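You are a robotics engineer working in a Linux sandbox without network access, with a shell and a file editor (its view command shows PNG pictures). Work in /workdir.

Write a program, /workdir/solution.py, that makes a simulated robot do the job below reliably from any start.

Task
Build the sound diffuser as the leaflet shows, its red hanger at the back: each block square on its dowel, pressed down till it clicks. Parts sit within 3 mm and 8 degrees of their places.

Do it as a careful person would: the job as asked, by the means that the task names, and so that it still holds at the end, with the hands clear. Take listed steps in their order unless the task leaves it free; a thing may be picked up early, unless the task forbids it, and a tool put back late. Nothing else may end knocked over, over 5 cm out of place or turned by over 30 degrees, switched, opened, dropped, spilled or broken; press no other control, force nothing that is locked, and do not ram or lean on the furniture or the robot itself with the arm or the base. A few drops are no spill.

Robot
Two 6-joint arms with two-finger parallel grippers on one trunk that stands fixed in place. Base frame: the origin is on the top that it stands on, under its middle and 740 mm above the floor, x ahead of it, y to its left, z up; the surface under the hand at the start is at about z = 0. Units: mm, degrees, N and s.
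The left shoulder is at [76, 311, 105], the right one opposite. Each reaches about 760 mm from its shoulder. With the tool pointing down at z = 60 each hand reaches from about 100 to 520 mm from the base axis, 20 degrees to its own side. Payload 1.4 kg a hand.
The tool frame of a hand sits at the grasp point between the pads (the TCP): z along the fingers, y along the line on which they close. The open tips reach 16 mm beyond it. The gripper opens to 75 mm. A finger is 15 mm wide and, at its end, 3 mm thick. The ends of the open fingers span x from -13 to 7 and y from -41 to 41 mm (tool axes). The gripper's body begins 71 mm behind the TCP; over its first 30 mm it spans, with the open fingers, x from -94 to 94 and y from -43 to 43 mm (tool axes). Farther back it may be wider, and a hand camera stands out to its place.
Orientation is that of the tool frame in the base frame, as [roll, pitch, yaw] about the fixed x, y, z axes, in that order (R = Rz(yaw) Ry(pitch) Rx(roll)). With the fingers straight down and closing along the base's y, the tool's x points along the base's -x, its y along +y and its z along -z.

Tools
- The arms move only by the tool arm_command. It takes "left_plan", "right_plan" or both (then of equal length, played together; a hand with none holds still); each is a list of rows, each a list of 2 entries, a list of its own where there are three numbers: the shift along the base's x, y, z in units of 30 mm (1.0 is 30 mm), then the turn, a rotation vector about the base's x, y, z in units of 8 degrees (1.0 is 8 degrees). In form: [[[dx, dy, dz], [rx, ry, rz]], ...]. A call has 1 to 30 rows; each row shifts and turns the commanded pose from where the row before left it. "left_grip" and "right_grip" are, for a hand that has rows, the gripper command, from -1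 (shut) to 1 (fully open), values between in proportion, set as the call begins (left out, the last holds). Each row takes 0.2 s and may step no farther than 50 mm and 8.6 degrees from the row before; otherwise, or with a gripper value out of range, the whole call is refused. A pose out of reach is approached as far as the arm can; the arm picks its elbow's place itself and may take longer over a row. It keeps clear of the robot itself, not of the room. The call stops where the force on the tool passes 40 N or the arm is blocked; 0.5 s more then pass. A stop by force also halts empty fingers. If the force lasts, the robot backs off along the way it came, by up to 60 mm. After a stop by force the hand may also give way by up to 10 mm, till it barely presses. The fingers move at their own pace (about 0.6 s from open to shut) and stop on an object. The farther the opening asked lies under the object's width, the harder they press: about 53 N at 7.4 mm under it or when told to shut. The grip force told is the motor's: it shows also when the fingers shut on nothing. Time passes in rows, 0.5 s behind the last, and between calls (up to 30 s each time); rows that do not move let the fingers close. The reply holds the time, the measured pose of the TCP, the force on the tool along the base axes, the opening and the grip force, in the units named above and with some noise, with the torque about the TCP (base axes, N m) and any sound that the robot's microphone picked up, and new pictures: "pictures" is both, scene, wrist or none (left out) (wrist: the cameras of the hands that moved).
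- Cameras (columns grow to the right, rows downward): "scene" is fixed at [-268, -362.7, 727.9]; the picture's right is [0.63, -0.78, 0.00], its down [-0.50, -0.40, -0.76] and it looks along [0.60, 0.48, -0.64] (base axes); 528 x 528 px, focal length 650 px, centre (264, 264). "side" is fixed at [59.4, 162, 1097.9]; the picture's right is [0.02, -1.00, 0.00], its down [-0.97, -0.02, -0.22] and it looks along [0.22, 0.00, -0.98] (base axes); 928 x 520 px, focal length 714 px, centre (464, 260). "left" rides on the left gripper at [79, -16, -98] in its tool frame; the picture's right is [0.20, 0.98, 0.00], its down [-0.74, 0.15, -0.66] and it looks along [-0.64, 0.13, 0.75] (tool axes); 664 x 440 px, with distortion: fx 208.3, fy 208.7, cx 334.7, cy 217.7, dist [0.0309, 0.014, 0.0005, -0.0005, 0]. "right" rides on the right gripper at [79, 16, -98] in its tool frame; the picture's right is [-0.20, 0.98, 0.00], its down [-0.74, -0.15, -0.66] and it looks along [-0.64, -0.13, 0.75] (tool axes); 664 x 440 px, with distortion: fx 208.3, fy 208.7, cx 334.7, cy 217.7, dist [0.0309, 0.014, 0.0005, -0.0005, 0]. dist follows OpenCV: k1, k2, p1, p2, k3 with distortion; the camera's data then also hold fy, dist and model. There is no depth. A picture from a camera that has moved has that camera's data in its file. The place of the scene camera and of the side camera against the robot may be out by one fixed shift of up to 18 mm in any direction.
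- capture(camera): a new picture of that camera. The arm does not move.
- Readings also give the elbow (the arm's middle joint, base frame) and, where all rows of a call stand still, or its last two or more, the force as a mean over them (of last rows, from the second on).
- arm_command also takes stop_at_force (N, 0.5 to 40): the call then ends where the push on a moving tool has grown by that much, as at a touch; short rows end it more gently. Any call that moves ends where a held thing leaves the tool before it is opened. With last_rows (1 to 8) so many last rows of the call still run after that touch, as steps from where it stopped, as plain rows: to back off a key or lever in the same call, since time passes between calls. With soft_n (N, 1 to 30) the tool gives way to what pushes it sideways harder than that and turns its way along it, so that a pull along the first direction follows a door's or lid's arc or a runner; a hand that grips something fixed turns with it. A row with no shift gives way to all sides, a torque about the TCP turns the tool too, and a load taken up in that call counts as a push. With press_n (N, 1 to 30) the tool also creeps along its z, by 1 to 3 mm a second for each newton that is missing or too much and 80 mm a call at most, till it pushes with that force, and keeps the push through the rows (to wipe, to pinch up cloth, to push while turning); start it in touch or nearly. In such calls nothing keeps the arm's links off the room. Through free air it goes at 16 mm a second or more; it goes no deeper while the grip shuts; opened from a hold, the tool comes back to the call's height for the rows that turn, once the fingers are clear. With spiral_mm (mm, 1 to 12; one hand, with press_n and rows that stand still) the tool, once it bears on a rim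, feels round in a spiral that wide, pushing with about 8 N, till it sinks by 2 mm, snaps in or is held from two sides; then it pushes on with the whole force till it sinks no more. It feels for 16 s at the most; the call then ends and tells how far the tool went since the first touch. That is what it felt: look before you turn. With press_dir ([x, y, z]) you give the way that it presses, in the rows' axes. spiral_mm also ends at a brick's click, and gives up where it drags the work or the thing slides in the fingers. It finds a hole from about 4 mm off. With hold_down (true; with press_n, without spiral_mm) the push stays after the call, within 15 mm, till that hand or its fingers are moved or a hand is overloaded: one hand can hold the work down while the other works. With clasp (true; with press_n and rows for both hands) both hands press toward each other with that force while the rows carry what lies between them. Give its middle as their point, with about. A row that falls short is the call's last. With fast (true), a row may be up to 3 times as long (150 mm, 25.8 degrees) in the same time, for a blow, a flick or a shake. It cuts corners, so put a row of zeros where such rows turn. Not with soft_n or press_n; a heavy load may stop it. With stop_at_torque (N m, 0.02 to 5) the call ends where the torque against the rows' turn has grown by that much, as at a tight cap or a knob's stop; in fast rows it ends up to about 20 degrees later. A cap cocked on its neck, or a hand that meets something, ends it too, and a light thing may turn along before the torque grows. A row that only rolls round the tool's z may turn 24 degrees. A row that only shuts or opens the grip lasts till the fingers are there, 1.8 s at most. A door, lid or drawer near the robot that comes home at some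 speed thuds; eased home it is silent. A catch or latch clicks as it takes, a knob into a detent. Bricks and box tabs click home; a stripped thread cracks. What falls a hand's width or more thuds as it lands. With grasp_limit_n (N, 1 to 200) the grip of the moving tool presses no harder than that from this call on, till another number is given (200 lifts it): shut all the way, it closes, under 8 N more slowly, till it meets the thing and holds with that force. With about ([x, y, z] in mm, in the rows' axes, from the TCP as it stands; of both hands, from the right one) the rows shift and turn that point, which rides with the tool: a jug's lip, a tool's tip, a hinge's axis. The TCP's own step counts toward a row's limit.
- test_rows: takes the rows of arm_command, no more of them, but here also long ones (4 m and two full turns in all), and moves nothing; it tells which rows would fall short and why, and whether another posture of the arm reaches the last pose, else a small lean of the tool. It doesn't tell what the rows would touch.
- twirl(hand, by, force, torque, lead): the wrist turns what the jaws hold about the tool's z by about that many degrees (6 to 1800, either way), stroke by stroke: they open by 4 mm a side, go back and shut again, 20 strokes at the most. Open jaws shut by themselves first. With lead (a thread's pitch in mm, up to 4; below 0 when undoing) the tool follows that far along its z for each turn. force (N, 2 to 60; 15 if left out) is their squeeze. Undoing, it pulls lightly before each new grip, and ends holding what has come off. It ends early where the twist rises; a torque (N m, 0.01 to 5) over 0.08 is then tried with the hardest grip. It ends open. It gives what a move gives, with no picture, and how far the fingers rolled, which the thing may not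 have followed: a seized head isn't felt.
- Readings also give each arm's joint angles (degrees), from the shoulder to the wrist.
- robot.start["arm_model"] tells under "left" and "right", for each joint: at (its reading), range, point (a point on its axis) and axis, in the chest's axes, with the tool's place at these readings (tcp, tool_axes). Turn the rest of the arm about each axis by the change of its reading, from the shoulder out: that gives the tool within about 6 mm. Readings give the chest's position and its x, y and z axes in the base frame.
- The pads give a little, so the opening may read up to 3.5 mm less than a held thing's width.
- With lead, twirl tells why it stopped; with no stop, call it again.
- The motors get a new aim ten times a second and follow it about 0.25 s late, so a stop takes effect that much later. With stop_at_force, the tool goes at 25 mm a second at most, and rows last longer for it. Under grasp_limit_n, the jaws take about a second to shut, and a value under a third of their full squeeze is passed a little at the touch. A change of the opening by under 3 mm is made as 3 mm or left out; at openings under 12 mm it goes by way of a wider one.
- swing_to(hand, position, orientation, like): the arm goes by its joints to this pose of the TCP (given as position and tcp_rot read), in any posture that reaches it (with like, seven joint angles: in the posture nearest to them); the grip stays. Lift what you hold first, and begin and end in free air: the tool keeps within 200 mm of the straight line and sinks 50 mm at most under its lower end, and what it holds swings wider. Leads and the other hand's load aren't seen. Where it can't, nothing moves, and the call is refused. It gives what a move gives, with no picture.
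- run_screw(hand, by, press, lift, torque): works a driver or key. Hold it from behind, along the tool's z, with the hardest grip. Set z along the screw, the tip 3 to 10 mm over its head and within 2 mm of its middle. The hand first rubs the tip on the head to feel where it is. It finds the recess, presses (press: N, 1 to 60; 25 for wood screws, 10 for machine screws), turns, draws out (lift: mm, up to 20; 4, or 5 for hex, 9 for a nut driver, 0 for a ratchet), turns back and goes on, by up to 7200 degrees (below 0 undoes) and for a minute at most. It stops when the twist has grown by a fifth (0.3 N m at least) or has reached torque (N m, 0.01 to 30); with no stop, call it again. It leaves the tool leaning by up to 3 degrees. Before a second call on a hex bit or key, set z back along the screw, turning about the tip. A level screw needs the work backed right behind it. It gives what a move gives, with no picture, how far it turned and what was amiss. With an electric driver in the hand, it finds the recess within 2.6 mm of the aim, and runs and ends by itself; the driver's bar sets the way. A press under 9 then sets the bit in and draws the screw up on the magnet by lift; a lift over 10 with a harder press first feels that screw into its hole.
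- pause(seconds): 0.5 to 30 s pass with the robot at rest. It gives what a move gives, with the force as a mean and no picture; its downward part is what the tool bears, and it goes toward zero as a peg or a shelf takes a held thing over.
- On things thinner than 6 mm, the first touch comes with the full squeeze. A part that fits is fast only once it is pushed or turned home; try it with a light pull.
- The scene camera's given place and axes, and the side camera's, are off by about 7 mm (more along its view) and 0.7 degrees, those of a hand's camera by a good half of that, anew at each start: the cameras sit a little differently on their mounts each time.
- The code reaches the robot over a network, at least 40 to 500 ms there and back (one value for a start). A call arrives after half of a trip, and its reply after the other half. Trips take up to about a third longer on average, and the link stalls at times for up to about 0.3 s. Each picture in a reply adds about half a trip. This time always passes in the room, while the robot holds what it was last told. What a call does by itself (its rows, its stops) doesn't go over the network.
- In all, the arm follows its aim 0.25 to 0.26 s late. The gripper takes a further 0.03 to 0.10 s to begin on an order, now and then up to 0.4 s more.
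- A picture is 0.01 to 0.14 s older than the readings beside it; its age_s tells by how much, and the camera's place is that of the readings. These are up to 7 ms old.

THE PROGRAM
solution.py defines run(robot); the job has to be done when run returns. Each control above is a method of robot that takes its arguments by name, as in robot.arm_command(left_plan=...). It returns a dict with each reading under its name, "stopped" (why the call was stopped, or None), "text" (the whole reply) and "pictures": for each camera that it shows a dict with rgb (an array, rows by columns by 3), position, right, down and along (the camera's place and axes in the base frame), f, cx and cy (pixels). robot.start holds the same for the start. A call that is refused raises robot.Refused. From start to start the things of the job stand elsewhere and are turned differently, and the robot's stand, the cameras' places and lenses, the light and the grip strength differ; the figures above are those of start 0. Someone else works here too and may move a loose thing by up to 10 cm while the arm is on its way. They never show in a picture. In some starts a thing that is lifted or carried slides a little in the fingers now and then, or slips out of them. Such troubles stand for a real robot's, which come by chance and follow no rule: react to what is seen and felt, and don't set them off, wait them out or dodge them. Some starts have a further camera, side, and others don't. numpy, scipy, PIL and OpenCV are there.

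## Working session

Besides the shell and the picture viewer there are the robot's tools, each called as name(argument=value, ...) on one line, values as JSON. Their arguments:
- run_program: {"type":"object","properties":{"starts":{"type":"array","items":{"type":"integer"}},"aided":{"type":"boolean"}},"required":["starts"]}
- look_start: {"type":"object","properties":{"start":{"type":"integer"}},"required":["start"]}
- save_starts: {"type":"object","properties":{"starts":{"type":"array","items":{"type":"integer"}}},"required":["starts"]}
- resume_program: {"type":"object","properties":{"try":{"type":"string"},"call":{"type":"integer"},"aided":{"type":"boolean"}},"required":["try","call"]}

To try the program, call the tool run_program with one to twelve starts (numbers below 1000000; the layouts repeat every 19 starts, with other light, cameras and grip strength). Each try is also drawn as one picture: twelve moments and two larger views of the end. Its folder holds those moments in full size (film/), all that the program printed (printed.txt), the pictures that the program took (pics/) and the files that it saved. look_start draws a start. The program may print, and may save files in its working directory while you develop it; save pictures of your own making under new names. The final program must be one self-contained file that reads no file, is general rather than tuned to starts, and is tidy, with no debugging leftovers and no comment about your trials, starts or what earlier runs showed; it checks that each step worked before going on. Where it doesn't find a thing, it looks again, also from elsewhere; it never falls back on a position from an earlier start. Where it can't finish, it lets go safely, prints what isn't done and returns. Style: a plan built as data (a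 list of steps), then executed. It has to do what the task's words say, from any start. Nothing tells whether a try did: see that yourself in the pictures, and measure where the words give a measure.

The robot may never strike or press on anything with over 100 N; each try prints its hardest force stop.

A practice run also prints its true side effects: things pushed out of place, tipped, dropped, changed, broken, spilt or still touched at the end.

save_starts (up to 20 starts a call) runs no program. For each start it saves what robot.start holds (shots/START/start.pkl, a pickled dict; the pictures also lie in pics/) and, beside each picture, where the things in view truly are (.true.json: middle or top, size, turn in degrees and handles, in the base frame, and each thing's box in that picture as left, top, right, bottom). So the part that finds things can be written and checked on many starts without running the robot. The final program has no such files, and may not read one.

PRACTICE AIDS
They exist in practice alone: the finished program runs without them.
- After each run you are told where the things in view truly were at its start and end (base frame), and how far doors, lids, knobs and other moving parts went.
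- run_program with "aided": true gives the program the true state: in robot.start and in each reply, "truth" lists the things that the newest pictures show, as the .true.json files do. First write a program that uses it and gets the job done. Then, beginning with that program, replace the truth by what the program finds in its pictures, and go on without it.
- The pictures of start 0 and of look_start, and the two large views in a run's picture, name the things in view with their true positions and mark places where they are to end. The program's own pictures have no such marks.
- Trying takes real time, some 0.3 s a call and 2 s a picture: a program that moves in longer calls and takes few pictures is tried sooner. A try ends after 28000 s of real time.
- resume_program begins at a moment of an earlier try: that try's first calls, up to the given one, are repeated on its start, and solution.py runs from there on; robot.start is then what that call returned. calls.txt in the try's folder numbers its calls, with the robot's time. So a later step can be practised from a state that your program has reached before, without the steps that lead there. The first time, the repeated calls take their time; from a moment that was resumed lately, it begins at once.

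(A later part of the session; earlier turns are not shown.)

```bash
cd /workdir && ls && wc -l src/*
```

```text
__pycache__
base.py
build.py
core.py
dev.sh
devlog.py
devrun.py
devwrap.py
dv.py
fitall.py
fr.py
kin.py
mkworld.py
mont.py
pics
runs
shades.py
shots
show.py
solution.py
src
start0
sv.py
t1.py
t10.py
t11.py
t12.py
t13.py
t14.py
t15.py
t16.py
t17.py
t18.py
t19.py
t2.py
t20.py
t21.py
t22.py
t23.py
t24.py
t25.py
t3.py
t4.py
t5.py
t6.py
t7.py
t8.py
t9.py
tmp
truth.py
vis0.py
zoom.py
  185 src/1_geometry.py
  296 src/2_pictures.py
  360 src/3_world.py
  118 src/4_blocks.py
  128 src/5_arm.py
  101 src/6_room.py
  195 src/7_plan.py
  461 src/8_builder.py
   15 src/shades.txt
 1859 total
```

```bash
cd /workdir && cat src/1_geometry.py src/5_arm.py
```

```text
"""Builds the sound diffuser: turns the panel's hanger to the back, then sets the blocks on their
dowels in the leaflet's order.

The hands' cameras do all the seeing. One filter fits the outlines of the panel and the blocks to
each picture and so learns both where the things are and how far each arm is from its readings.
Lengths are in mm, angles in degrees, poses are 4 x 4 matrices in the base frame.
"""
import itertools
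from functools import lru_cache

import cv2
import numpy as np
from scipy.spatial.transform import Rotation

# ---------------------------------------------------------------------------------- the product

HEIGHT = {"cream": 30.0, "orange": 50.0, "blue": 70.0, "brown": 90.0}
WIDTH = 40.0
LEAFLET = (  # seen from above, the hanger beyond the first row
    ("blue", "cream", "brown", "orange", "blue", "cream"),
    ("orange", "brown", "cream", "blue", "cream", "brown"),
    ("brown", "cream", "blue", "orange", "brown", "orange"),
)
HEADING = -90.0  # of the panel's rows when its hanger is at the back
PITCH = 42.0
PANEL_HALF = np.array([133.0, 70.0])  # its own axes: x along the rows, y toward the hanger
UNDERSIDE, FLOOR, RIM_TOP, DOWEL_TOP = 4.4, 14.0, 20.0, 27.6
RIM_WIDTH, DOWEL_RADIUS = 5.85, 3.7
HANGER = np.array([[-21.6, 70.0, 4.0], [21.6, 97.6, 6.0]])
SLOTS = tuple(itertools.product(range(3), range(6)))


def slot_place(slot):
    return np.array([(slot[1] - 2.5) * PITCH, (1 - slot[0]) * PITCH, 0.0])


# ------------------------------------------------------------------------------------- geometry

X, Y, Z = np.eye(3)
CORNERS = np.array(list(itertools.product((-1.0, 1.0), repeat=3)))


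def rigid(p=(0, 0, 0), R=np.eye(3)):
    p, R = np.asarray(p, float), np.asarray(R, float)
    T = np.zeros(np.broadcast_shapes(p.shape[:-1], R.shape[:-2]) + (4, 4))
    T[..., :3, :3], T[..., :3, 3], T[..., 3, 3] = R, p, 1
    return T


def spin(axis, angle):
    """Rotation about the x (0), y (1) or z (2) axis."""
    a = np.radians(np.asarray(angle, float))
    i, j = (axis + 1) % 3, (axis + 2) % 3
    R = np.zeros(a.shape + (3, 3))
    R[..., axis, axis] = 1
    R[..., i, i] = R[..., j, j] = np.cos(a)
    R[..., j, i], R[..., i, j] = np.sin(a), -np.sin(a)
    return R


def turn(vector):
    return Rotation.from_rotvec(vector, degrees=True).as_matrix()


def rotvec(R):
    return Rotation.from_matrix(R).as_rotvec(degrees=True)


def flip(M):
    return np.swapaxes(M, -1, -2)


def inv(T):
    R = flip(T[..., :3, :3])
    return rigid(-(R @ T[..., :3, 3, None])[..., 0], R)


def apply(T, points):
    return points @ flip(T[..., :3, :3]) + (T[..., None, :3, 3] if T.ndim > 2 else T[:3, 3])


def about(twist, centre):
    """The motion that turns by twist[3:] about centre and shifts by twist[:3]."""
    R = turn(twist[..., 3:])
    return rigid(centre - R @ centre + twist[..., :3], R)


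def norm(v):
    return np.linalg.norm(v, axis=-1)


def gap(A, B):
    """The shift and turn that lead from pose A to pose B."""
    return np.concatenate([B[..., :3, 3] - A[..., :3, 3], rotvec(B[..., :3, :3] @ flip(A[..., :3, :3]))], -1)


def heading(T):
    return np.degrees(np.arctan2(T[1, 0], T[0, 0]))


def wrap(angle, period=360):
    return (angle + period / 2) % period - period / 2


def box_distance(points, pose, half):
    """Signed distance of points from a box."""
    d = np.abs((points - pose[:3, 3]) @ pose[:3, :3]) - half
    return norm(np.maximum(d, 0)) + np.minimum(d.max(-1), 0)


# ------------------------------------------------------------------------------------- the arms

HANDS = ("left", "right")
SIDE = {"left": 1, "right": -1}
BASE = {hand: np.array([60.0, 300.0 * SIDE[hand], 105.0]) for hand in HANDS}
LINKS = np.array([[0, 0, 0], [20, 0, 0], [0, 0, 264], [245, 0, 60], [74, 0, 0], [0, 0, 0.0]])
AXES = (2, 1, 1, 1, 2, 0)
FLANGE = rigid((166.3, 0, -44), spin(1, 90))
LIMITS = np.array([[-145, 145], [-88, 118], [-88, 85], [-88, 88], [-88, 88], [-118, 118.0]])
MOUNT = {"left": rigid((78.7, -16.1, -98), turn((-34.3, -28.0, 74.7))),
         "right": rigid((78.7, 16.3, -98), turn((-29.5, -36.2, 96.8)))}
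OPEN = 75.0


def tool_pose(p, yaw=0.0, tilt=0.0, roll=0.0):
    """Fingers down, closing across the direction yaw and pointing that way by tilt."""
    return rigid(p, spin(2, yaw) @ spin(1, 180 - np.asarray(tilt, float)) @ spin(0, roll))


def frames(hand, q):
    """The frames of the six joints and of the tool."""
    T, chain = rigid(BASE[hand]), []
    for i, axis in enumerate(AXES):
        T = T @ rigid(LINKS[i], spin(axis, q[..., i]))
        chain.append(T)
    return chain + [T @ FLANGE]


def fk(hand, q):
    return frames(hand, q)[-1]


def ik(hand, T):
    """Joint angles for tool poses, elbow up; NaN out of reach."""
    F = T @ inv(FLANGE)
    w = F[..., :3, 3] - BASE[hand]
    swing = np.arctan2(w[..., 1], w[..., 0])
    R = spin(2, -np.degrees(swing)) @ F[..., :3, :3]
    pitch = np.arctan2(-R[..., 2, 0], R[..., 0, 0])
    upper, fore, wrist = norm(LINKS[2:5])
    r = norm(w[..., :2]) - LINKS[1, 0] - wrist * np.cos(pitch)
    z = w[..., 2] + wrist * np.sin(pitch)
    d = np.hypot(r, z)
    with np.errstate(invalid="ignore"):
        shoulder = np.arctan2(r, z) - np.arccos((upper ** 2 + d ** 2 - fore ** 2) / (2 * upper * d))
        elbow = np.arccos((d ** 2 - upper ** 2 - fore ** 2) / (2 * upper * fore))
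    elbow = elbow - np.arctan2(LINKS[3, 0], LINKS[3, 2])
    return np.degrees(np.stack([swing, shoulder, elbow, pitch - shoulder - elbow,
                                np.arcsin(np.clip(R[..., 1, 0], -1, 1)),
                                np.arctan2(-R[..., 1, 2], R[..., 1, 1])], -1))


def slack(q):
    """How far the joints are from their ends."""
    return np.nan_to_num(np.minimum(q - LIMITS[:, 0], LIMITS[:, 1] - q).min(-1), nan=-99.0)


def joint_twists(hand, q, centre):
    """Shift of centre and turn of the tool for one degree of each joint (6 x 6)."""
    chain = frames(hand, q)
    axes = np.array([T[:3, axis] for T, axis in zip(chain, AXES)])
    points = np.array([T[:3, 3] for T in chain[:6]])
    return np.hstack([np.radians(np.cross(axes, centre - points)), axes]).T


def finger_points(width):
    """Points on both fingers (2 x n x 3): triangular plates that thicken toward the hand."""
    points = []
    for z, far, thick in ((16, -2, 3), (9, -9, 4.5), (2, -16, 6.5), (-6, -24, 10), (-16, -34, 15),
                          (-28, -48, 21), (-40, -67, 27), (-50, -92, 31), (-70, -92, 31)):
        for x in np.linspace(8, far, 2 + int((8 - far) / 14)):
            points += [(x, width / 2, z), (x, width / 2 + thick, z)]
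    return np.array([points, points]) * np.array([[[1, 1, 1]], [[1, -1, 1]]])




# ---------------------------------------------------------------------------------- moving an arm

BAND = np.array([0.3, 0.9, 0.75, 0.55, 0.72, 0.55])  # how far friction lets each joint trail its aim
STIFFNESS = np.radians([80e3, 80e3, 80e3, 10e3, 10e3, 10e3])  # of the joints, N mm a degree
STILL = [[0, 0, 0], [0, 0, 0]]


class Trouble(Exception):
    """A step didn't work."""


def straight(A, B, count=12):
    """Poses on the straight way from A to B."""
    return about(np.linspace(0, 1, count + 1)[:, None] * gap(A, B), A[:3, 3]) @ A


def raised(T, height):
    return rigid(Z * height) @ T


def densify(stops, step=1.5):
    """Joint angles at small steps through the given ones."""
    return np.vstack([stops[:1]] + [np.linspace(a, b, 2 + int(abs(b - a).max() / step))[1:]
                                    for a, b in zip(stops, stops[1:])])


class Arm:
    """One arm. It takes and tells true poses, and keeps count of the aim that its rows have set."""

    def __init__(self, robot, world, hand):
        self.robot, self.world, self.hand = robot, world, hand
        self.note(robot.start)
        self.aim, self.counted = self.q.copy(), np.ones(6, bool)
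        self.white = None
        self.parked = self.clicked = False

    def note(self, reply):
        angles = Rotation.from_euler("xyz", reply[self.hand + "_tcp_rot"], degrees=True)
        self.q = ik(self.hand, rigid(reply[self.hand + "_position"], angles.as_matrix()))
        self.width = reply[self.hand + "_gripper_width"]
        self.reply = reply

    @property
    def joints(self):
        return self.q + self.world.offset(self.hand)

    @property
    def pose(self):
        return self.world.tool(self.hand, self.q)

    def command(self, aims=(), rest=2, width=None, **options):
        """Sends rows through these aims; False if the call was stopped."""
        poses, rows = fk(self.hand, np.vstack([self.aim, *aims])), []
        for step in map(gap, poses, poses[1:]):
            parts = 1 + int(max(norm(step[:3]) / 48, norm(step[3:]) / 8.3))
            rows += [[(step[:3] / 30 / parts).tolist(), (step[3:] / 8 / parts).tolist()]] * parts
        rows += [STILL] * rest
        if width is not None:
            options[self.hand + "_grip"] = float(np.clip(2 * width / OPEN - 1, -1, 1))
        for start in range(0, len(rows), 30):
            self.note(self.robot.arm_command(**{self.hand + "_plan": rows[start:start + 30]}, **options))
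            self.clicked |= "snap" in str(self.reply.get("heard"))
            if self.reply["stopped"]:
                self.aim, self.counted = self.q.copy(), np.zeros(6, bool)
                return False
        if len(aims):
            self.aim = aims[-1].copy()
        return True

    def follow(self, stops, speed=36.0, rest=2, **options):
        """Goes through true joint angles, at speed mm a row, each aim leading by its joint's friction."""
        path = densify(np.vstack([self.q, np.array(stops) - self.world.offset(self.hand)]))
        if slack(path[-1]) < 0.5:
            raise Trouble("a pose is out of reach")
        poses = fk(self.hand, path)
        steps = gap(poses[:-1], poses[1:])
        length = np.r_[0, np.cumsum(np.maximum(norm(steps[:, :3]) / speed, norm(steps[:, 3:]) / 6.0))]
        t = np.linspace(0, 1, int(1.2 * length[-1]) + 2)[1:]
        marks = (t - 0.2 * np.sin(2 * np.pi * t) / (2 * np.pi)) * length[-1]
        at, lead, run, aims = self.q, self.aim - self.q, np.zeros(6), []
        for q in np.transpose([np.interp(marks, length, joint) for joint in path.T]):
            step = np.where(abs(q - at) > 0.08, q - at, 0)
            run = np.where(run * step < 0, step, run + step)
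            renew = (step != 0) & ((lead * np.sign(step) < BAND / 3) | (abs(run) > 1.5))
            at, lead = at + step, np.where(renew, np.sign(step) * BAND, lead)
            aims.append(np.clip(at + lead, LIMITS[:, 0] + 0.3, LIMITS[:, 1] - 0.3))
        if not self.command(aims, rest, **options):
            return False
        recount = ~self.counted & (abs(run) > 3)
        self.aim[recount] = (self.q + lead)[recount]
        self.counted |= recount
        return True

    def glide(self, goal, speed=20.0, **options):
        """Goes straight to a true pose."""
        return self.follow(ik(self.hand, straight(self.pose, goal))[1:], speed, **options)

    def settle(self, goal, point=0 * Z, tries=2):
        """Goes to a true pose and makes up for what friction leaves over, as judged at a point of the tool."""
        done = self.glide(goal, rest=3)
        for _ in range(tries):
            error = gap(self.pose @ rigid(point), goal @ rigid(point))
            if not done or (norm(error[:2]) < 0.9 and abs(error[2]) < 2 and norm(error[3:]) < 0.8):
                break
            done = self.follow([ik(self.hand, goal)], rest=3)
        return done

    def press(self, force, point):
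        """Leans straight down with about that force at a point of the tool."""
        twists = joint_twists(self.hand, self.joints, apply(self.pose, point))
        torques = -force * np.degrees(twists[2])
        lead = torques / STIFFNESS + BAND * np.clip(torques / 1500, -1, 1)
        return self.command([np.clip(self.q + lead, LIMITS[:, 0] + 0.3, LIMITS[:, 1] - 0.3)], rest=3)

    def relax(self):
        self.command([self.q])

    def grip(self, width):
        self.command(width=width, rest=4)

    def look(self):
        picture = self.robot.capture(camera=self.hand)["pictures"][self.hand]
        view = View(picture, self.hand, self.q, self.width, self.white)
        self.white = view.white
        self.world.place_view(view)
        return view
```

```bash
cd /workdir && cat src/8_builder.py
```

```text
# -------------------------------------------------------------------------------------- the job

SURVEY = {  # where each hand's camera looks first, and with what yaw
    "left": (((350, 570), 40), ((280, 470), 0), ((400, 450), 0), ((380, 440), -60), ((370, 380), 70),
             ((290, 260), 10), ((300, 170), -60), ((300, 110), -10)),
    "right": (((370, -320), -30), ((290, -200), 0), ((400, -160), 0), ((380, -180), -65), ((380, -100), 70),
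              ((290, -50), 0), ((300, 60), 60), ((290, 100), 15)),
}


def squared(pose, axis):
    """The pose turned the least that lays one of its own axes along this one."""
    own = pose[:3, abs(axis @ pose[:3, :3]).argmax()]
    own = own * np.sign(own @ axis)
    return rigid(pose[:3, 3], turn(np.degrees(np.cross(own, axis))) @ pose[:3, :3])


class Builder:
    def __init__(self, robot):
        self.robot, self.world = robot, World()
        self.room = Room(self.world)
        self.arms = {hand: Arm(robot, self.world, hand) for hand in HANDS}

    # Moving

    def check(self, arm, done):
        if not done:
            raise Trouble(f"the {arm.hand} arm was stopped: {arm.reply['stopped']}")

    def shape(self, hand, width=0):
        block, balls = self.world.held(hand), hand_balls(hand, max(width, self.arms[hand].width))
        return np.vstack([balls, load_balls(block)]) if block else balls

    def travel(self, arm, goal, width=None):
        """Takes an arm to these joint angles by a clear way."""
        margin = 33 if self.world.held(arm.hand) else 25
        stops = route(self.room, arm.hand, arm.joints, goal, self.shape(arm.hand, width or 0), margin)
        arm.parked = False
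        self.check(arm, arm.follow(stops, rest=3, width=width))

    def hover(self, arm, tool, height, width=None):
        self.travel(arm, lifted(arm.hand, ik(arm.hand, tool), tool[2, 3] + height), width)

    def rise(self, arm, height):
        q, z = arm.joints, arm.pose[2, 3]
        self.check(arm, arm.follow([lifted(arm.hand, q, z + step) for step in np.linspace(0, height, 5)[1:]], 16, rest=1))

    def park(self, arm):
        if not arm.parked:
            side = SIDE[arm.hand]
            self.travel(arm, ik(arm.hand, tool_pose((220, 450 * side, 175), 30 * side, 10)))
            arm.parked = True

    def use(self, hand):
        """This hand's arm, with the other out of its way."""
        for other in self.arms.values():
            if other.hand != hand:
                self.park(other)
        return self.arms[hand]

    def opening(self, hand, tool, block):
        """As wide an opening as the things around a block allow."""
        widths = (64.0, 58.0, RELEASE)
        clear = [self.room.clearance(tool[None], hand_balls(hand, width), block)[0] for width in widths]
        return next(width for width, c in zip(widths, clear) if c >= min(8, clear[-1] - 0.5))

    # Looking

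    def look(self, arm, sought=()):
        """Takes a picture and learns from it; things that have gone from their places count as lost."""
        world, view = self.world, arm.look()
        world.loosen(world.panel, [0.3, 0.3, 0, 0, 0, 0.1])
        for thing in world.observe(view, sought):
            if thing is world.panel or (thing.hand is None and world.colour_seen(view, thing) < 0.6):
                world.lose(thing, thing.pose[:3, 3])
        self.room.learn(view)
        return view

    def look_closely(self, arm, sought=()):
        """A look on which the next move relies."""
        view = self.look(arm, sought)
        if self.lost():
            raise Trouble("something isn't where it was")
        return view

    def lost(self):
        return [t for t in [self.world.panel] + self.world.blocks if t.pose is None and t.last is not None]

    def look_at(self, target, yaws, worth=None, heights=np.arange(150, 221, 10), hands=HANDS):
        """Looks at a point from the best clear place that a hand reaches; None if there is none."""
        options = []
        for hand in hands:
            tools, cost = viewpoints(hand, target, yaws, heights)
            if len(tools):
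                cost = cost + 25 * self.arms[hand].parked + (0 if worth is None else -worth(tools @ self.world.mount(hand)))
                order = np.argsort(cost)[:400]
                clear = self.room.clearance(tools[order], self.shape(hand), walls=10) > 28
                options += [(cost[i], hand, tools[i]) for i in order[clear][:1]]
        if not options:
            return None
        _, hand, tool = min(options, key=lambda option: option[0])
        self.travel(self.use(hand), ik(hand, tool))
        return self.look(self.arms[hand])

    def find(self, views):
        """Finds what is missing in these views."""
        world = self.world
        if world.panel.pose is None and not world.find_panel(views):
            return
        if detect_blocks(self.room, views):
            for view in sorted(views, key=lambda v: norm(v.pose[:2, 3] - world.panel.pose[:2, 3])):
                world.absorb(view, [world.panel] + [b for b in world.loose() if world.distance(view, b) < 450])
            for view, block in itertools.product(views, world.loose()):
                world.read_hole(view, block)

    def search(self, targets, yaws, batch):
        """Looks at targets from several sides until nothing is missing."""
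        views = []
        for i, (yaw, target) in enumerate(itertools.product(yaws, targets), 1):
            views += filter(None, [self.look_at(np.r_[target[:2], 10], yaw + np.array((-15, 0, 15)))])
            if views and i % batch == 0:
                self.find(views[-8:])
                if self.world.panel.pose is not None and not self.world.missing():
                    return

    def search_all(self):
        self.search([(x, y) for y in range(640, -400, -170) for x in (220, 400)], (25, -35), 7)

    def regain(self):
        """Finds again what has been lost, first near where it was."""
        for thing in self.lost():
            if thing.pose is None:
                self.search([thing.last], (0, -60, 60, -100, 100, 30), 2)
        if self.lost():
            self.search_all()
        if self.world.panel.pose is None:
            raise Trouble("the panel is nowhere to be seen")
        for thing in [self.world.panel] + self.world.blocks:
            thing.last = None

    def peek(self, block):
        """Looks at the ends of a lying block to learn where its hole is."""
        for yaws in (np.arange(-120, 121, 30), np.arange(-105, 106, 30)):
            if block.pose is None or block.sure >= 2 or block.pose[2, 2] > 0.7:
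                return
            boxes = self.room.obstacles(block)
            faces = end_faces(block.pose, block.colour)
            self.look_at(block.pose[:3, 3], yaws,
                         lambda eyes: 30 * np.max([hole_size(eyes[:, :3, 3], face, boxes) for face in faces], 0),
                         np.arange(60, 181, 30))

    # Handling a block

    def pick(self, block, hand, tool):
        """Picks a block up; False if a closer look has changed the plan."""
        world, arm = self.world, self.use(hand)
        hold = inv(block.pose) @ tool
        self.hover(arm, tool, 50, self.opening(hand, tool, block))
        world.loosen(block, [1, 1, 0, 0, 0, 1])
        count, share = world.agreement(self.look_closely(arm, [block]), block)
        if count >= 10 and share < 0.65:
            world.lose(block, block.pose[:3, 3])
            raise Trouble(f"the {block.colour} block doesn't rest as it seemed to")
        change, tool = gap(tool, block.pose @ hold), block.pose @ hold
        if (norm(change) > 12 or leeway(world, hand, tool) < 1.5
                or self.room.clearance(tool[None], hand_balls(hand, RELEASE), block)[0] < 0):
            return False
        self.check(arm, arm.settle(raised(tool, 30), PAD, 1) and arm.glide(tool, 12, rest=3))
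        if arm.pose[2, 3] - tool[2, 3] > 7:
            world.lose(block, block.pose[:3, 3])
            raise Trouble("the fingers met something on their way down")
        self.check(arm, arm.settle(tool, PAD, 1))
        arm.grip(0)
        if abs(arm.width - WIDTH + 1) > 3:
            arm.grip(max(arm.width + 10, RELEASE))
            world.lose(block, block.pose[:3, 3])
            raise Trouble(f"the fingers didn't close on the {block.colour} block")
        held = squared(inv(arm.pose) @ block.pose, Y)
        held[1, 3] = 0
        world.reset(block, held, [1.5, 0.4, 1.5, 0.6, 2, 0.6])
        block.hand = hand
        self.rise(arm, 30)
        return True

    def tool_for(self, block, place, lift):
        """The best pose of the tool that has the block, as it is held, at this place."""
        cost, tools = hold_costs(self.room, block.hand, block, place[None], inv(block.pose)[None], lift)
        return tools[0, 0] if np.isfinite(cost[0, 0]) else None

    def look_at_load(self, arm, block):
        self.world.loosen(block, [1.5, 0, 1.5, 0, 2, 0])
        return self.look_closely(arm, [block])

    def release(self, arm, block):
        arm.relax()
        arm.grip(self.opening(arm.hand, arm.pose, block))
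        block.hand = None

    def put_down(self, block, place):
        """Sets a block on the table; False if a closer look has changed the plan."""
        world, arm = self.world, self.use(block.hand)
        self.hover(arm, self.tool_for(block, place, 30), 40)
        before = block.pose
        self.look_at_load(arm, block)
        tool = self.tool_for(block, place, 30)
        if tool is None or norm(gap(before, block.pose)) > 12:
            return False
        tool = min(place @ QUARTERS @ inv(block.pose), key=lambda T: norm(gap(T, arm.pose)))
        self.check(arm, arm.settle(raised(tool, 14), PAD, 1) and arm.glide(raised(tool, -4), 6, rest=3))
        if arm.pose[2, 3] - tool[2, 3] > 5:
            raise Trouble("something is in the way on the table")
        pose = squared(arm.pose @ block.pose, Z)
        pose[2, 3] = place[2, 3]
        self.release(arm, block)
        world.reset(block, pose, [2.5, 2.5, 0.4, 0.3, 0.3, 3])
        self.rise(arm, 45)
        return True

    def insert(self, block, slot):
        """Sets a block on its dowel and presses it home; False if a closer look has changed the plan."""
        world, arm = self.world, self.use(block.hand)
        entry = entry_height(world, slot)
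        self.hover(arm, self.tool_for(block, world.panel.pose @ world.seat(slot), entry + 20), entry + 28)
        self.look_at_load(arm, block)

        def over_seat(height):
            tools = raised(world.panel.pose @ world.seat(slot) @ QUARTERS @ inv(block.pose), height)
            return min(tools, key=lambda T: norm(gap(T, arm.pose)))

        def fits():
            return (norm(gap(over_seat(entry + 28), arm.pose)) < 30 and tilt_of(inv(block.pose)) < 48
                    and leeway(world, arm.hand, np.array([over_seat(0), over_seat(entry + 12)])).min() > 1
                    and self.room.clearance(over_seat(0)[None], hand_balls(arm.hand, RELEASE))[0] > 0)

        def foot():
            return apply(block.pose, -Z * HEIGHT[block.colour] / 2)

        def height():
            return apply(arm.pose, foot())[2] - apply(over_seat(0), foot())[2]

        if not fits():
            return False
        for attempt in range(3):
            self.check(arm, arm.settle(over_seat(entry + 9), foot(), 1))
            self.look_at_load(arm, block)
            if not fits():
                self.rise(arm, 20)
                return False
            self.check(arm, arm.settle(over_seat(entry + 6), foot()))
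            if self.lower(arm, over_seat, height, feel=attempt > 0):
                break
            self.check(arm, arm.glide(raised(arm.pose, entry + 9 - height()), 12))
        else:
            raise Trouble(f"the {block.colour} block doesn't go onto its dowel")
        for force in (10, 16, 22, 28, 34, 39, 44):
            if arm.clicked or not arm.press(force, foot()) or height() < -8:
                break
        if not arm.clicked and arm.width < WIDTH - 5:
            raise Trouble("the block has left the fingers")
        self.release(arm, block)
        block.slot, block.pose, block.home = slot, None, arm.clicked
        world.loosen(world.panel, [1, 1, 0, 0, 0, 0.4])
        self.rise(arm, 45)
        return True

    def lower(self, arm, over_seat, height, feel):
        """Lowers the block between its neighbours onto the dowel; False if it comes to rest on an edge."""
        arm.clicked, aside = False, np.eye(4)
        for _ in range(16):
            level = max(height() - 13, -4)
            self.check(arm, arm.glide(aside @ over_seat(level), 7))
            if height() < 5 or arm.clicked:
                return True
            if height() > level + 6.5:
                if not feel:
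                    return False
                before = height()
                arm.command(rest=3, press_n=12, press_dir=[0, 0, -1], spiral_mm=5)
                if height() > before - 2.5:
                    return False
                aside = rigid(gap(over_seat(0), arm.pose)[:3] * (1, 1, 0))
        return False

    def press_home(self, block):
        """Presses a block that sits on its dowel with the shut fingertips, until it clicks."""
        world, tip = self.world, np.array([3.0, 0, 16])
        holds = tool_pose(Z * HEIGHT[block.colour] / 2, 0, np.array([10, 20, 30])) @ rigid(-tip)

        def best(hand):
            cost, tools = hold_costs(self.room, hand, None, (world.panel.pose @ world.seat(block.slot))[None],
                                     raised(holds, 6), 30)
            return cost.min(), hand, raised(tools[0, cost.argmin()], -6)

        cost, hand, tool = min(map(best, HANDS), key=lambda option: option[0])
        if np.isinf(cost):
            raise Trouble("a block that hasn't clicked is out of reach")
        arm, on_panel = self.use(hand), inv(world.panel.pose) @ tool
        self.hover(arm, tool, 45, 0)
        self.look_closely(arm)
        tool, arm.clicked = world.panel.pose @ on_panel, False
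        self.check(arm, arm.settle(raised(tool, 18), tip) and arm.glide(raised(tool, -3), 6))
        for force in (10, 18, 26, 33, 39, 44):
            if arm.clicked or not arm.press(force, tip):
                break
        arm.relax()
        block.home = True
        if not arm.clicked:
            print(f"No click was heard from the {block.colour} block at {block.slot}, even under the full push.")
        self.rise(arm, 40)

    def recover(self):
        """After trouble: notes what has left the fingers and lifts the hands clear."""
        for arm in self.arms.values():
            if arm.parked:
                continue
            arm.relax()
            block = self.world.held(arm.hand)
            if block and arm.width < WIDTH - 8:
                self.world.lose(block, (arm.pose @ block.pose)[:3, 3])
            if self.room.clearance(arm.pose[None], self.shape(arm.hand))[0] < FAR or arm.pose[2, 3] < 130:
                arm.follow([lifted(arm.hand, arm.joints, arm.pose[2, 3] + step) for step in (15, 30, 50, 70)], 16)

    # The steps of the plan; each tells whether it is done

    def survey(self):
        world, views = self.world, {hand: [] for hand in HANDS}
        for arm in self.arms.values():
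            arm.glide(tool_pose(arm.pose[:3, 3] + 45 * Z, 0, 8), width=OPEN)
        for hand, arm in self.arms.items():
            for target, yaw in SURVEY[hand]:
                tools, cost = viewpoints(hand, np.r_[target, 0], [yaw])
                arm.follow([ik(hand, tools[cost.argmin()])], rest=3)
                views[hand].append(arm.look())
            world.learn_mount(views[hand])
            if world.panel.pose is not None or world.find_panel(views[hand]):
                world.calibrate(views[hand])
                for view in views[hand]:
                    world.place_view(view)
                    self.room.learn(view)
            self.park(arm)
        self.find(views["left"] + views["right"])
        if world.panel.pose is None or world.missing():
            self.search_all()
        return world.panel.pose is not None

    def turn_panel(self):
        world, panel = self.world, self.world.panel
        if abs(wrap(heading(panel.pose) - HEADING)) < 4:
            return True
        hand, tools = panel_stroke(self.room)
        arm = self.use(hand)
        self.hover(arm, tools[0], 50, 66)
        self.look_closely(arm)
        same, closer = panel_stroke(self.room)
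        if same != hand or norm(gap(tools[0], closer[0])) > 25:
            return False
        self.check(arm, arm.settle(raised(closer[0], 22), PAD, 1) and arm.settle(closer[0], PAD))
        arm.grip(0)
        hold, gripped = inv(arm.pose) @ panel.pose, abs(arm.width - PITCH - 2 * DOWEL_RADIUS) < 3
        if gripped:
            try:
                self.check(arm, arm.glide(raised(closer[0], 12), 6) and arm.follow(ik(hand, raised(closer, 12)), 14)
                           and arm.glide(closer[-1], 5))
            finally:
                moved = arm.pose @ hold
                world.reset(panel, rigid(moved[:3, 3] * (1, 1, 0) + Z * panel.pose[2, 3], spin(2, heading(moved))),
                            [4, 4, 0.2, 0.05, 0.05, 5])
                arm.grip(66)
        else:
            arm.grip(66)
        self.rise(arm, 110)
        self.look_closely(arm, [panel])
        return False

    def set_blocks(self, colour):
        world = self.world
        blocks = [b for b in world.blocks if b.colour == colour]
        for block in blocks:
            if block.slot is not None and not block.home:
                self.press_home(block)
        for block in blocks:
            if block.hand:
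                self.bring(Journey(self.room, block))
                return False
        if all(block.slot is not None for block in blocks):
            return True
        for block in sorted((b for b in world.loose() if b.colour == colour), key=lambda b: b.pose[1, 3]):
            self.peek(block)
            if self.lost():
                return False
            journey = Journey(self.room, block)
            cost, hand, tool = journey.pick()
            if np.isfinite(cost):
                if self.pick(block, hand, tool):
                    self.bring(journey)
                return False
        if any(block.colour == colour for block in world.missing()):
            self.search_all()
        raise Trouble(f"no {colour} block can be picked up")

    def bring(self, journey):
        slot, place = journey.destination()
        if slot is None:
            self.put_down(journey.block, place)
        else:
            self.insert(journey.block, slot)

    def inspect(self):
        world = self.world
        for yaw in (-30, 30):
            view = self.look_at(world.panel.pose[:3, 3] + 40 * Z, [yaw - 15, yaw, yaw + 15], heights=np.arange(170, 251, 10))
            if self.lost():
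                return False
            for block in world.seated().values() if view else ():
                if world.colour_seen(view, block) < 0.3:
                    print(f"The {block.colour} block doesn't show at {block.slot}.")
        return True

    def finish(self):
        for arm in self.arms.values():
            self.park(arm)
        return True

    def carry_out(self, step, *args, patience=40):
        """Works at a step until it is done; False if troubles keep it from getting on."""
        progress, effort = len(self.world.seated()), 0
        while effort < patience:
            try:
                if self.lost():
                    self.regain()
                if step(self, *args):
                    return True
                effort += 1
            except (Trouble, self.robot.Refused) as trouble:
                print(f"{step.__name__}: {trouble}")
                effort += 4
                self.recover()
            if len(self.world.seated()) > progress:
                progress, effort = len(self.world.seated()), 0
        return False


PLAN = (
    ("finding the panel and the blocks", Builder.survey),
    ("turning the hanger to the back", Builder.turn_panel),
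    *((f"setting the {colour} blocks", Builder.set_blocks, colour) for colour in ("cream", "orange", "blue", "brown")),
    ("looking the work over", Builder.inspect),
)


def run(robot):
    builder = Builder(robot)
    for number, (_, step, *args) in enumerate(PLAN):
        if not builder.carry_out(step, *args):
            print("Not done:", "; ".join(name for name, *_ in PLAN[number:]))
            break
    else:
        print("The diffuser is built.")
    builder.carry_out(Builder.finish)
```

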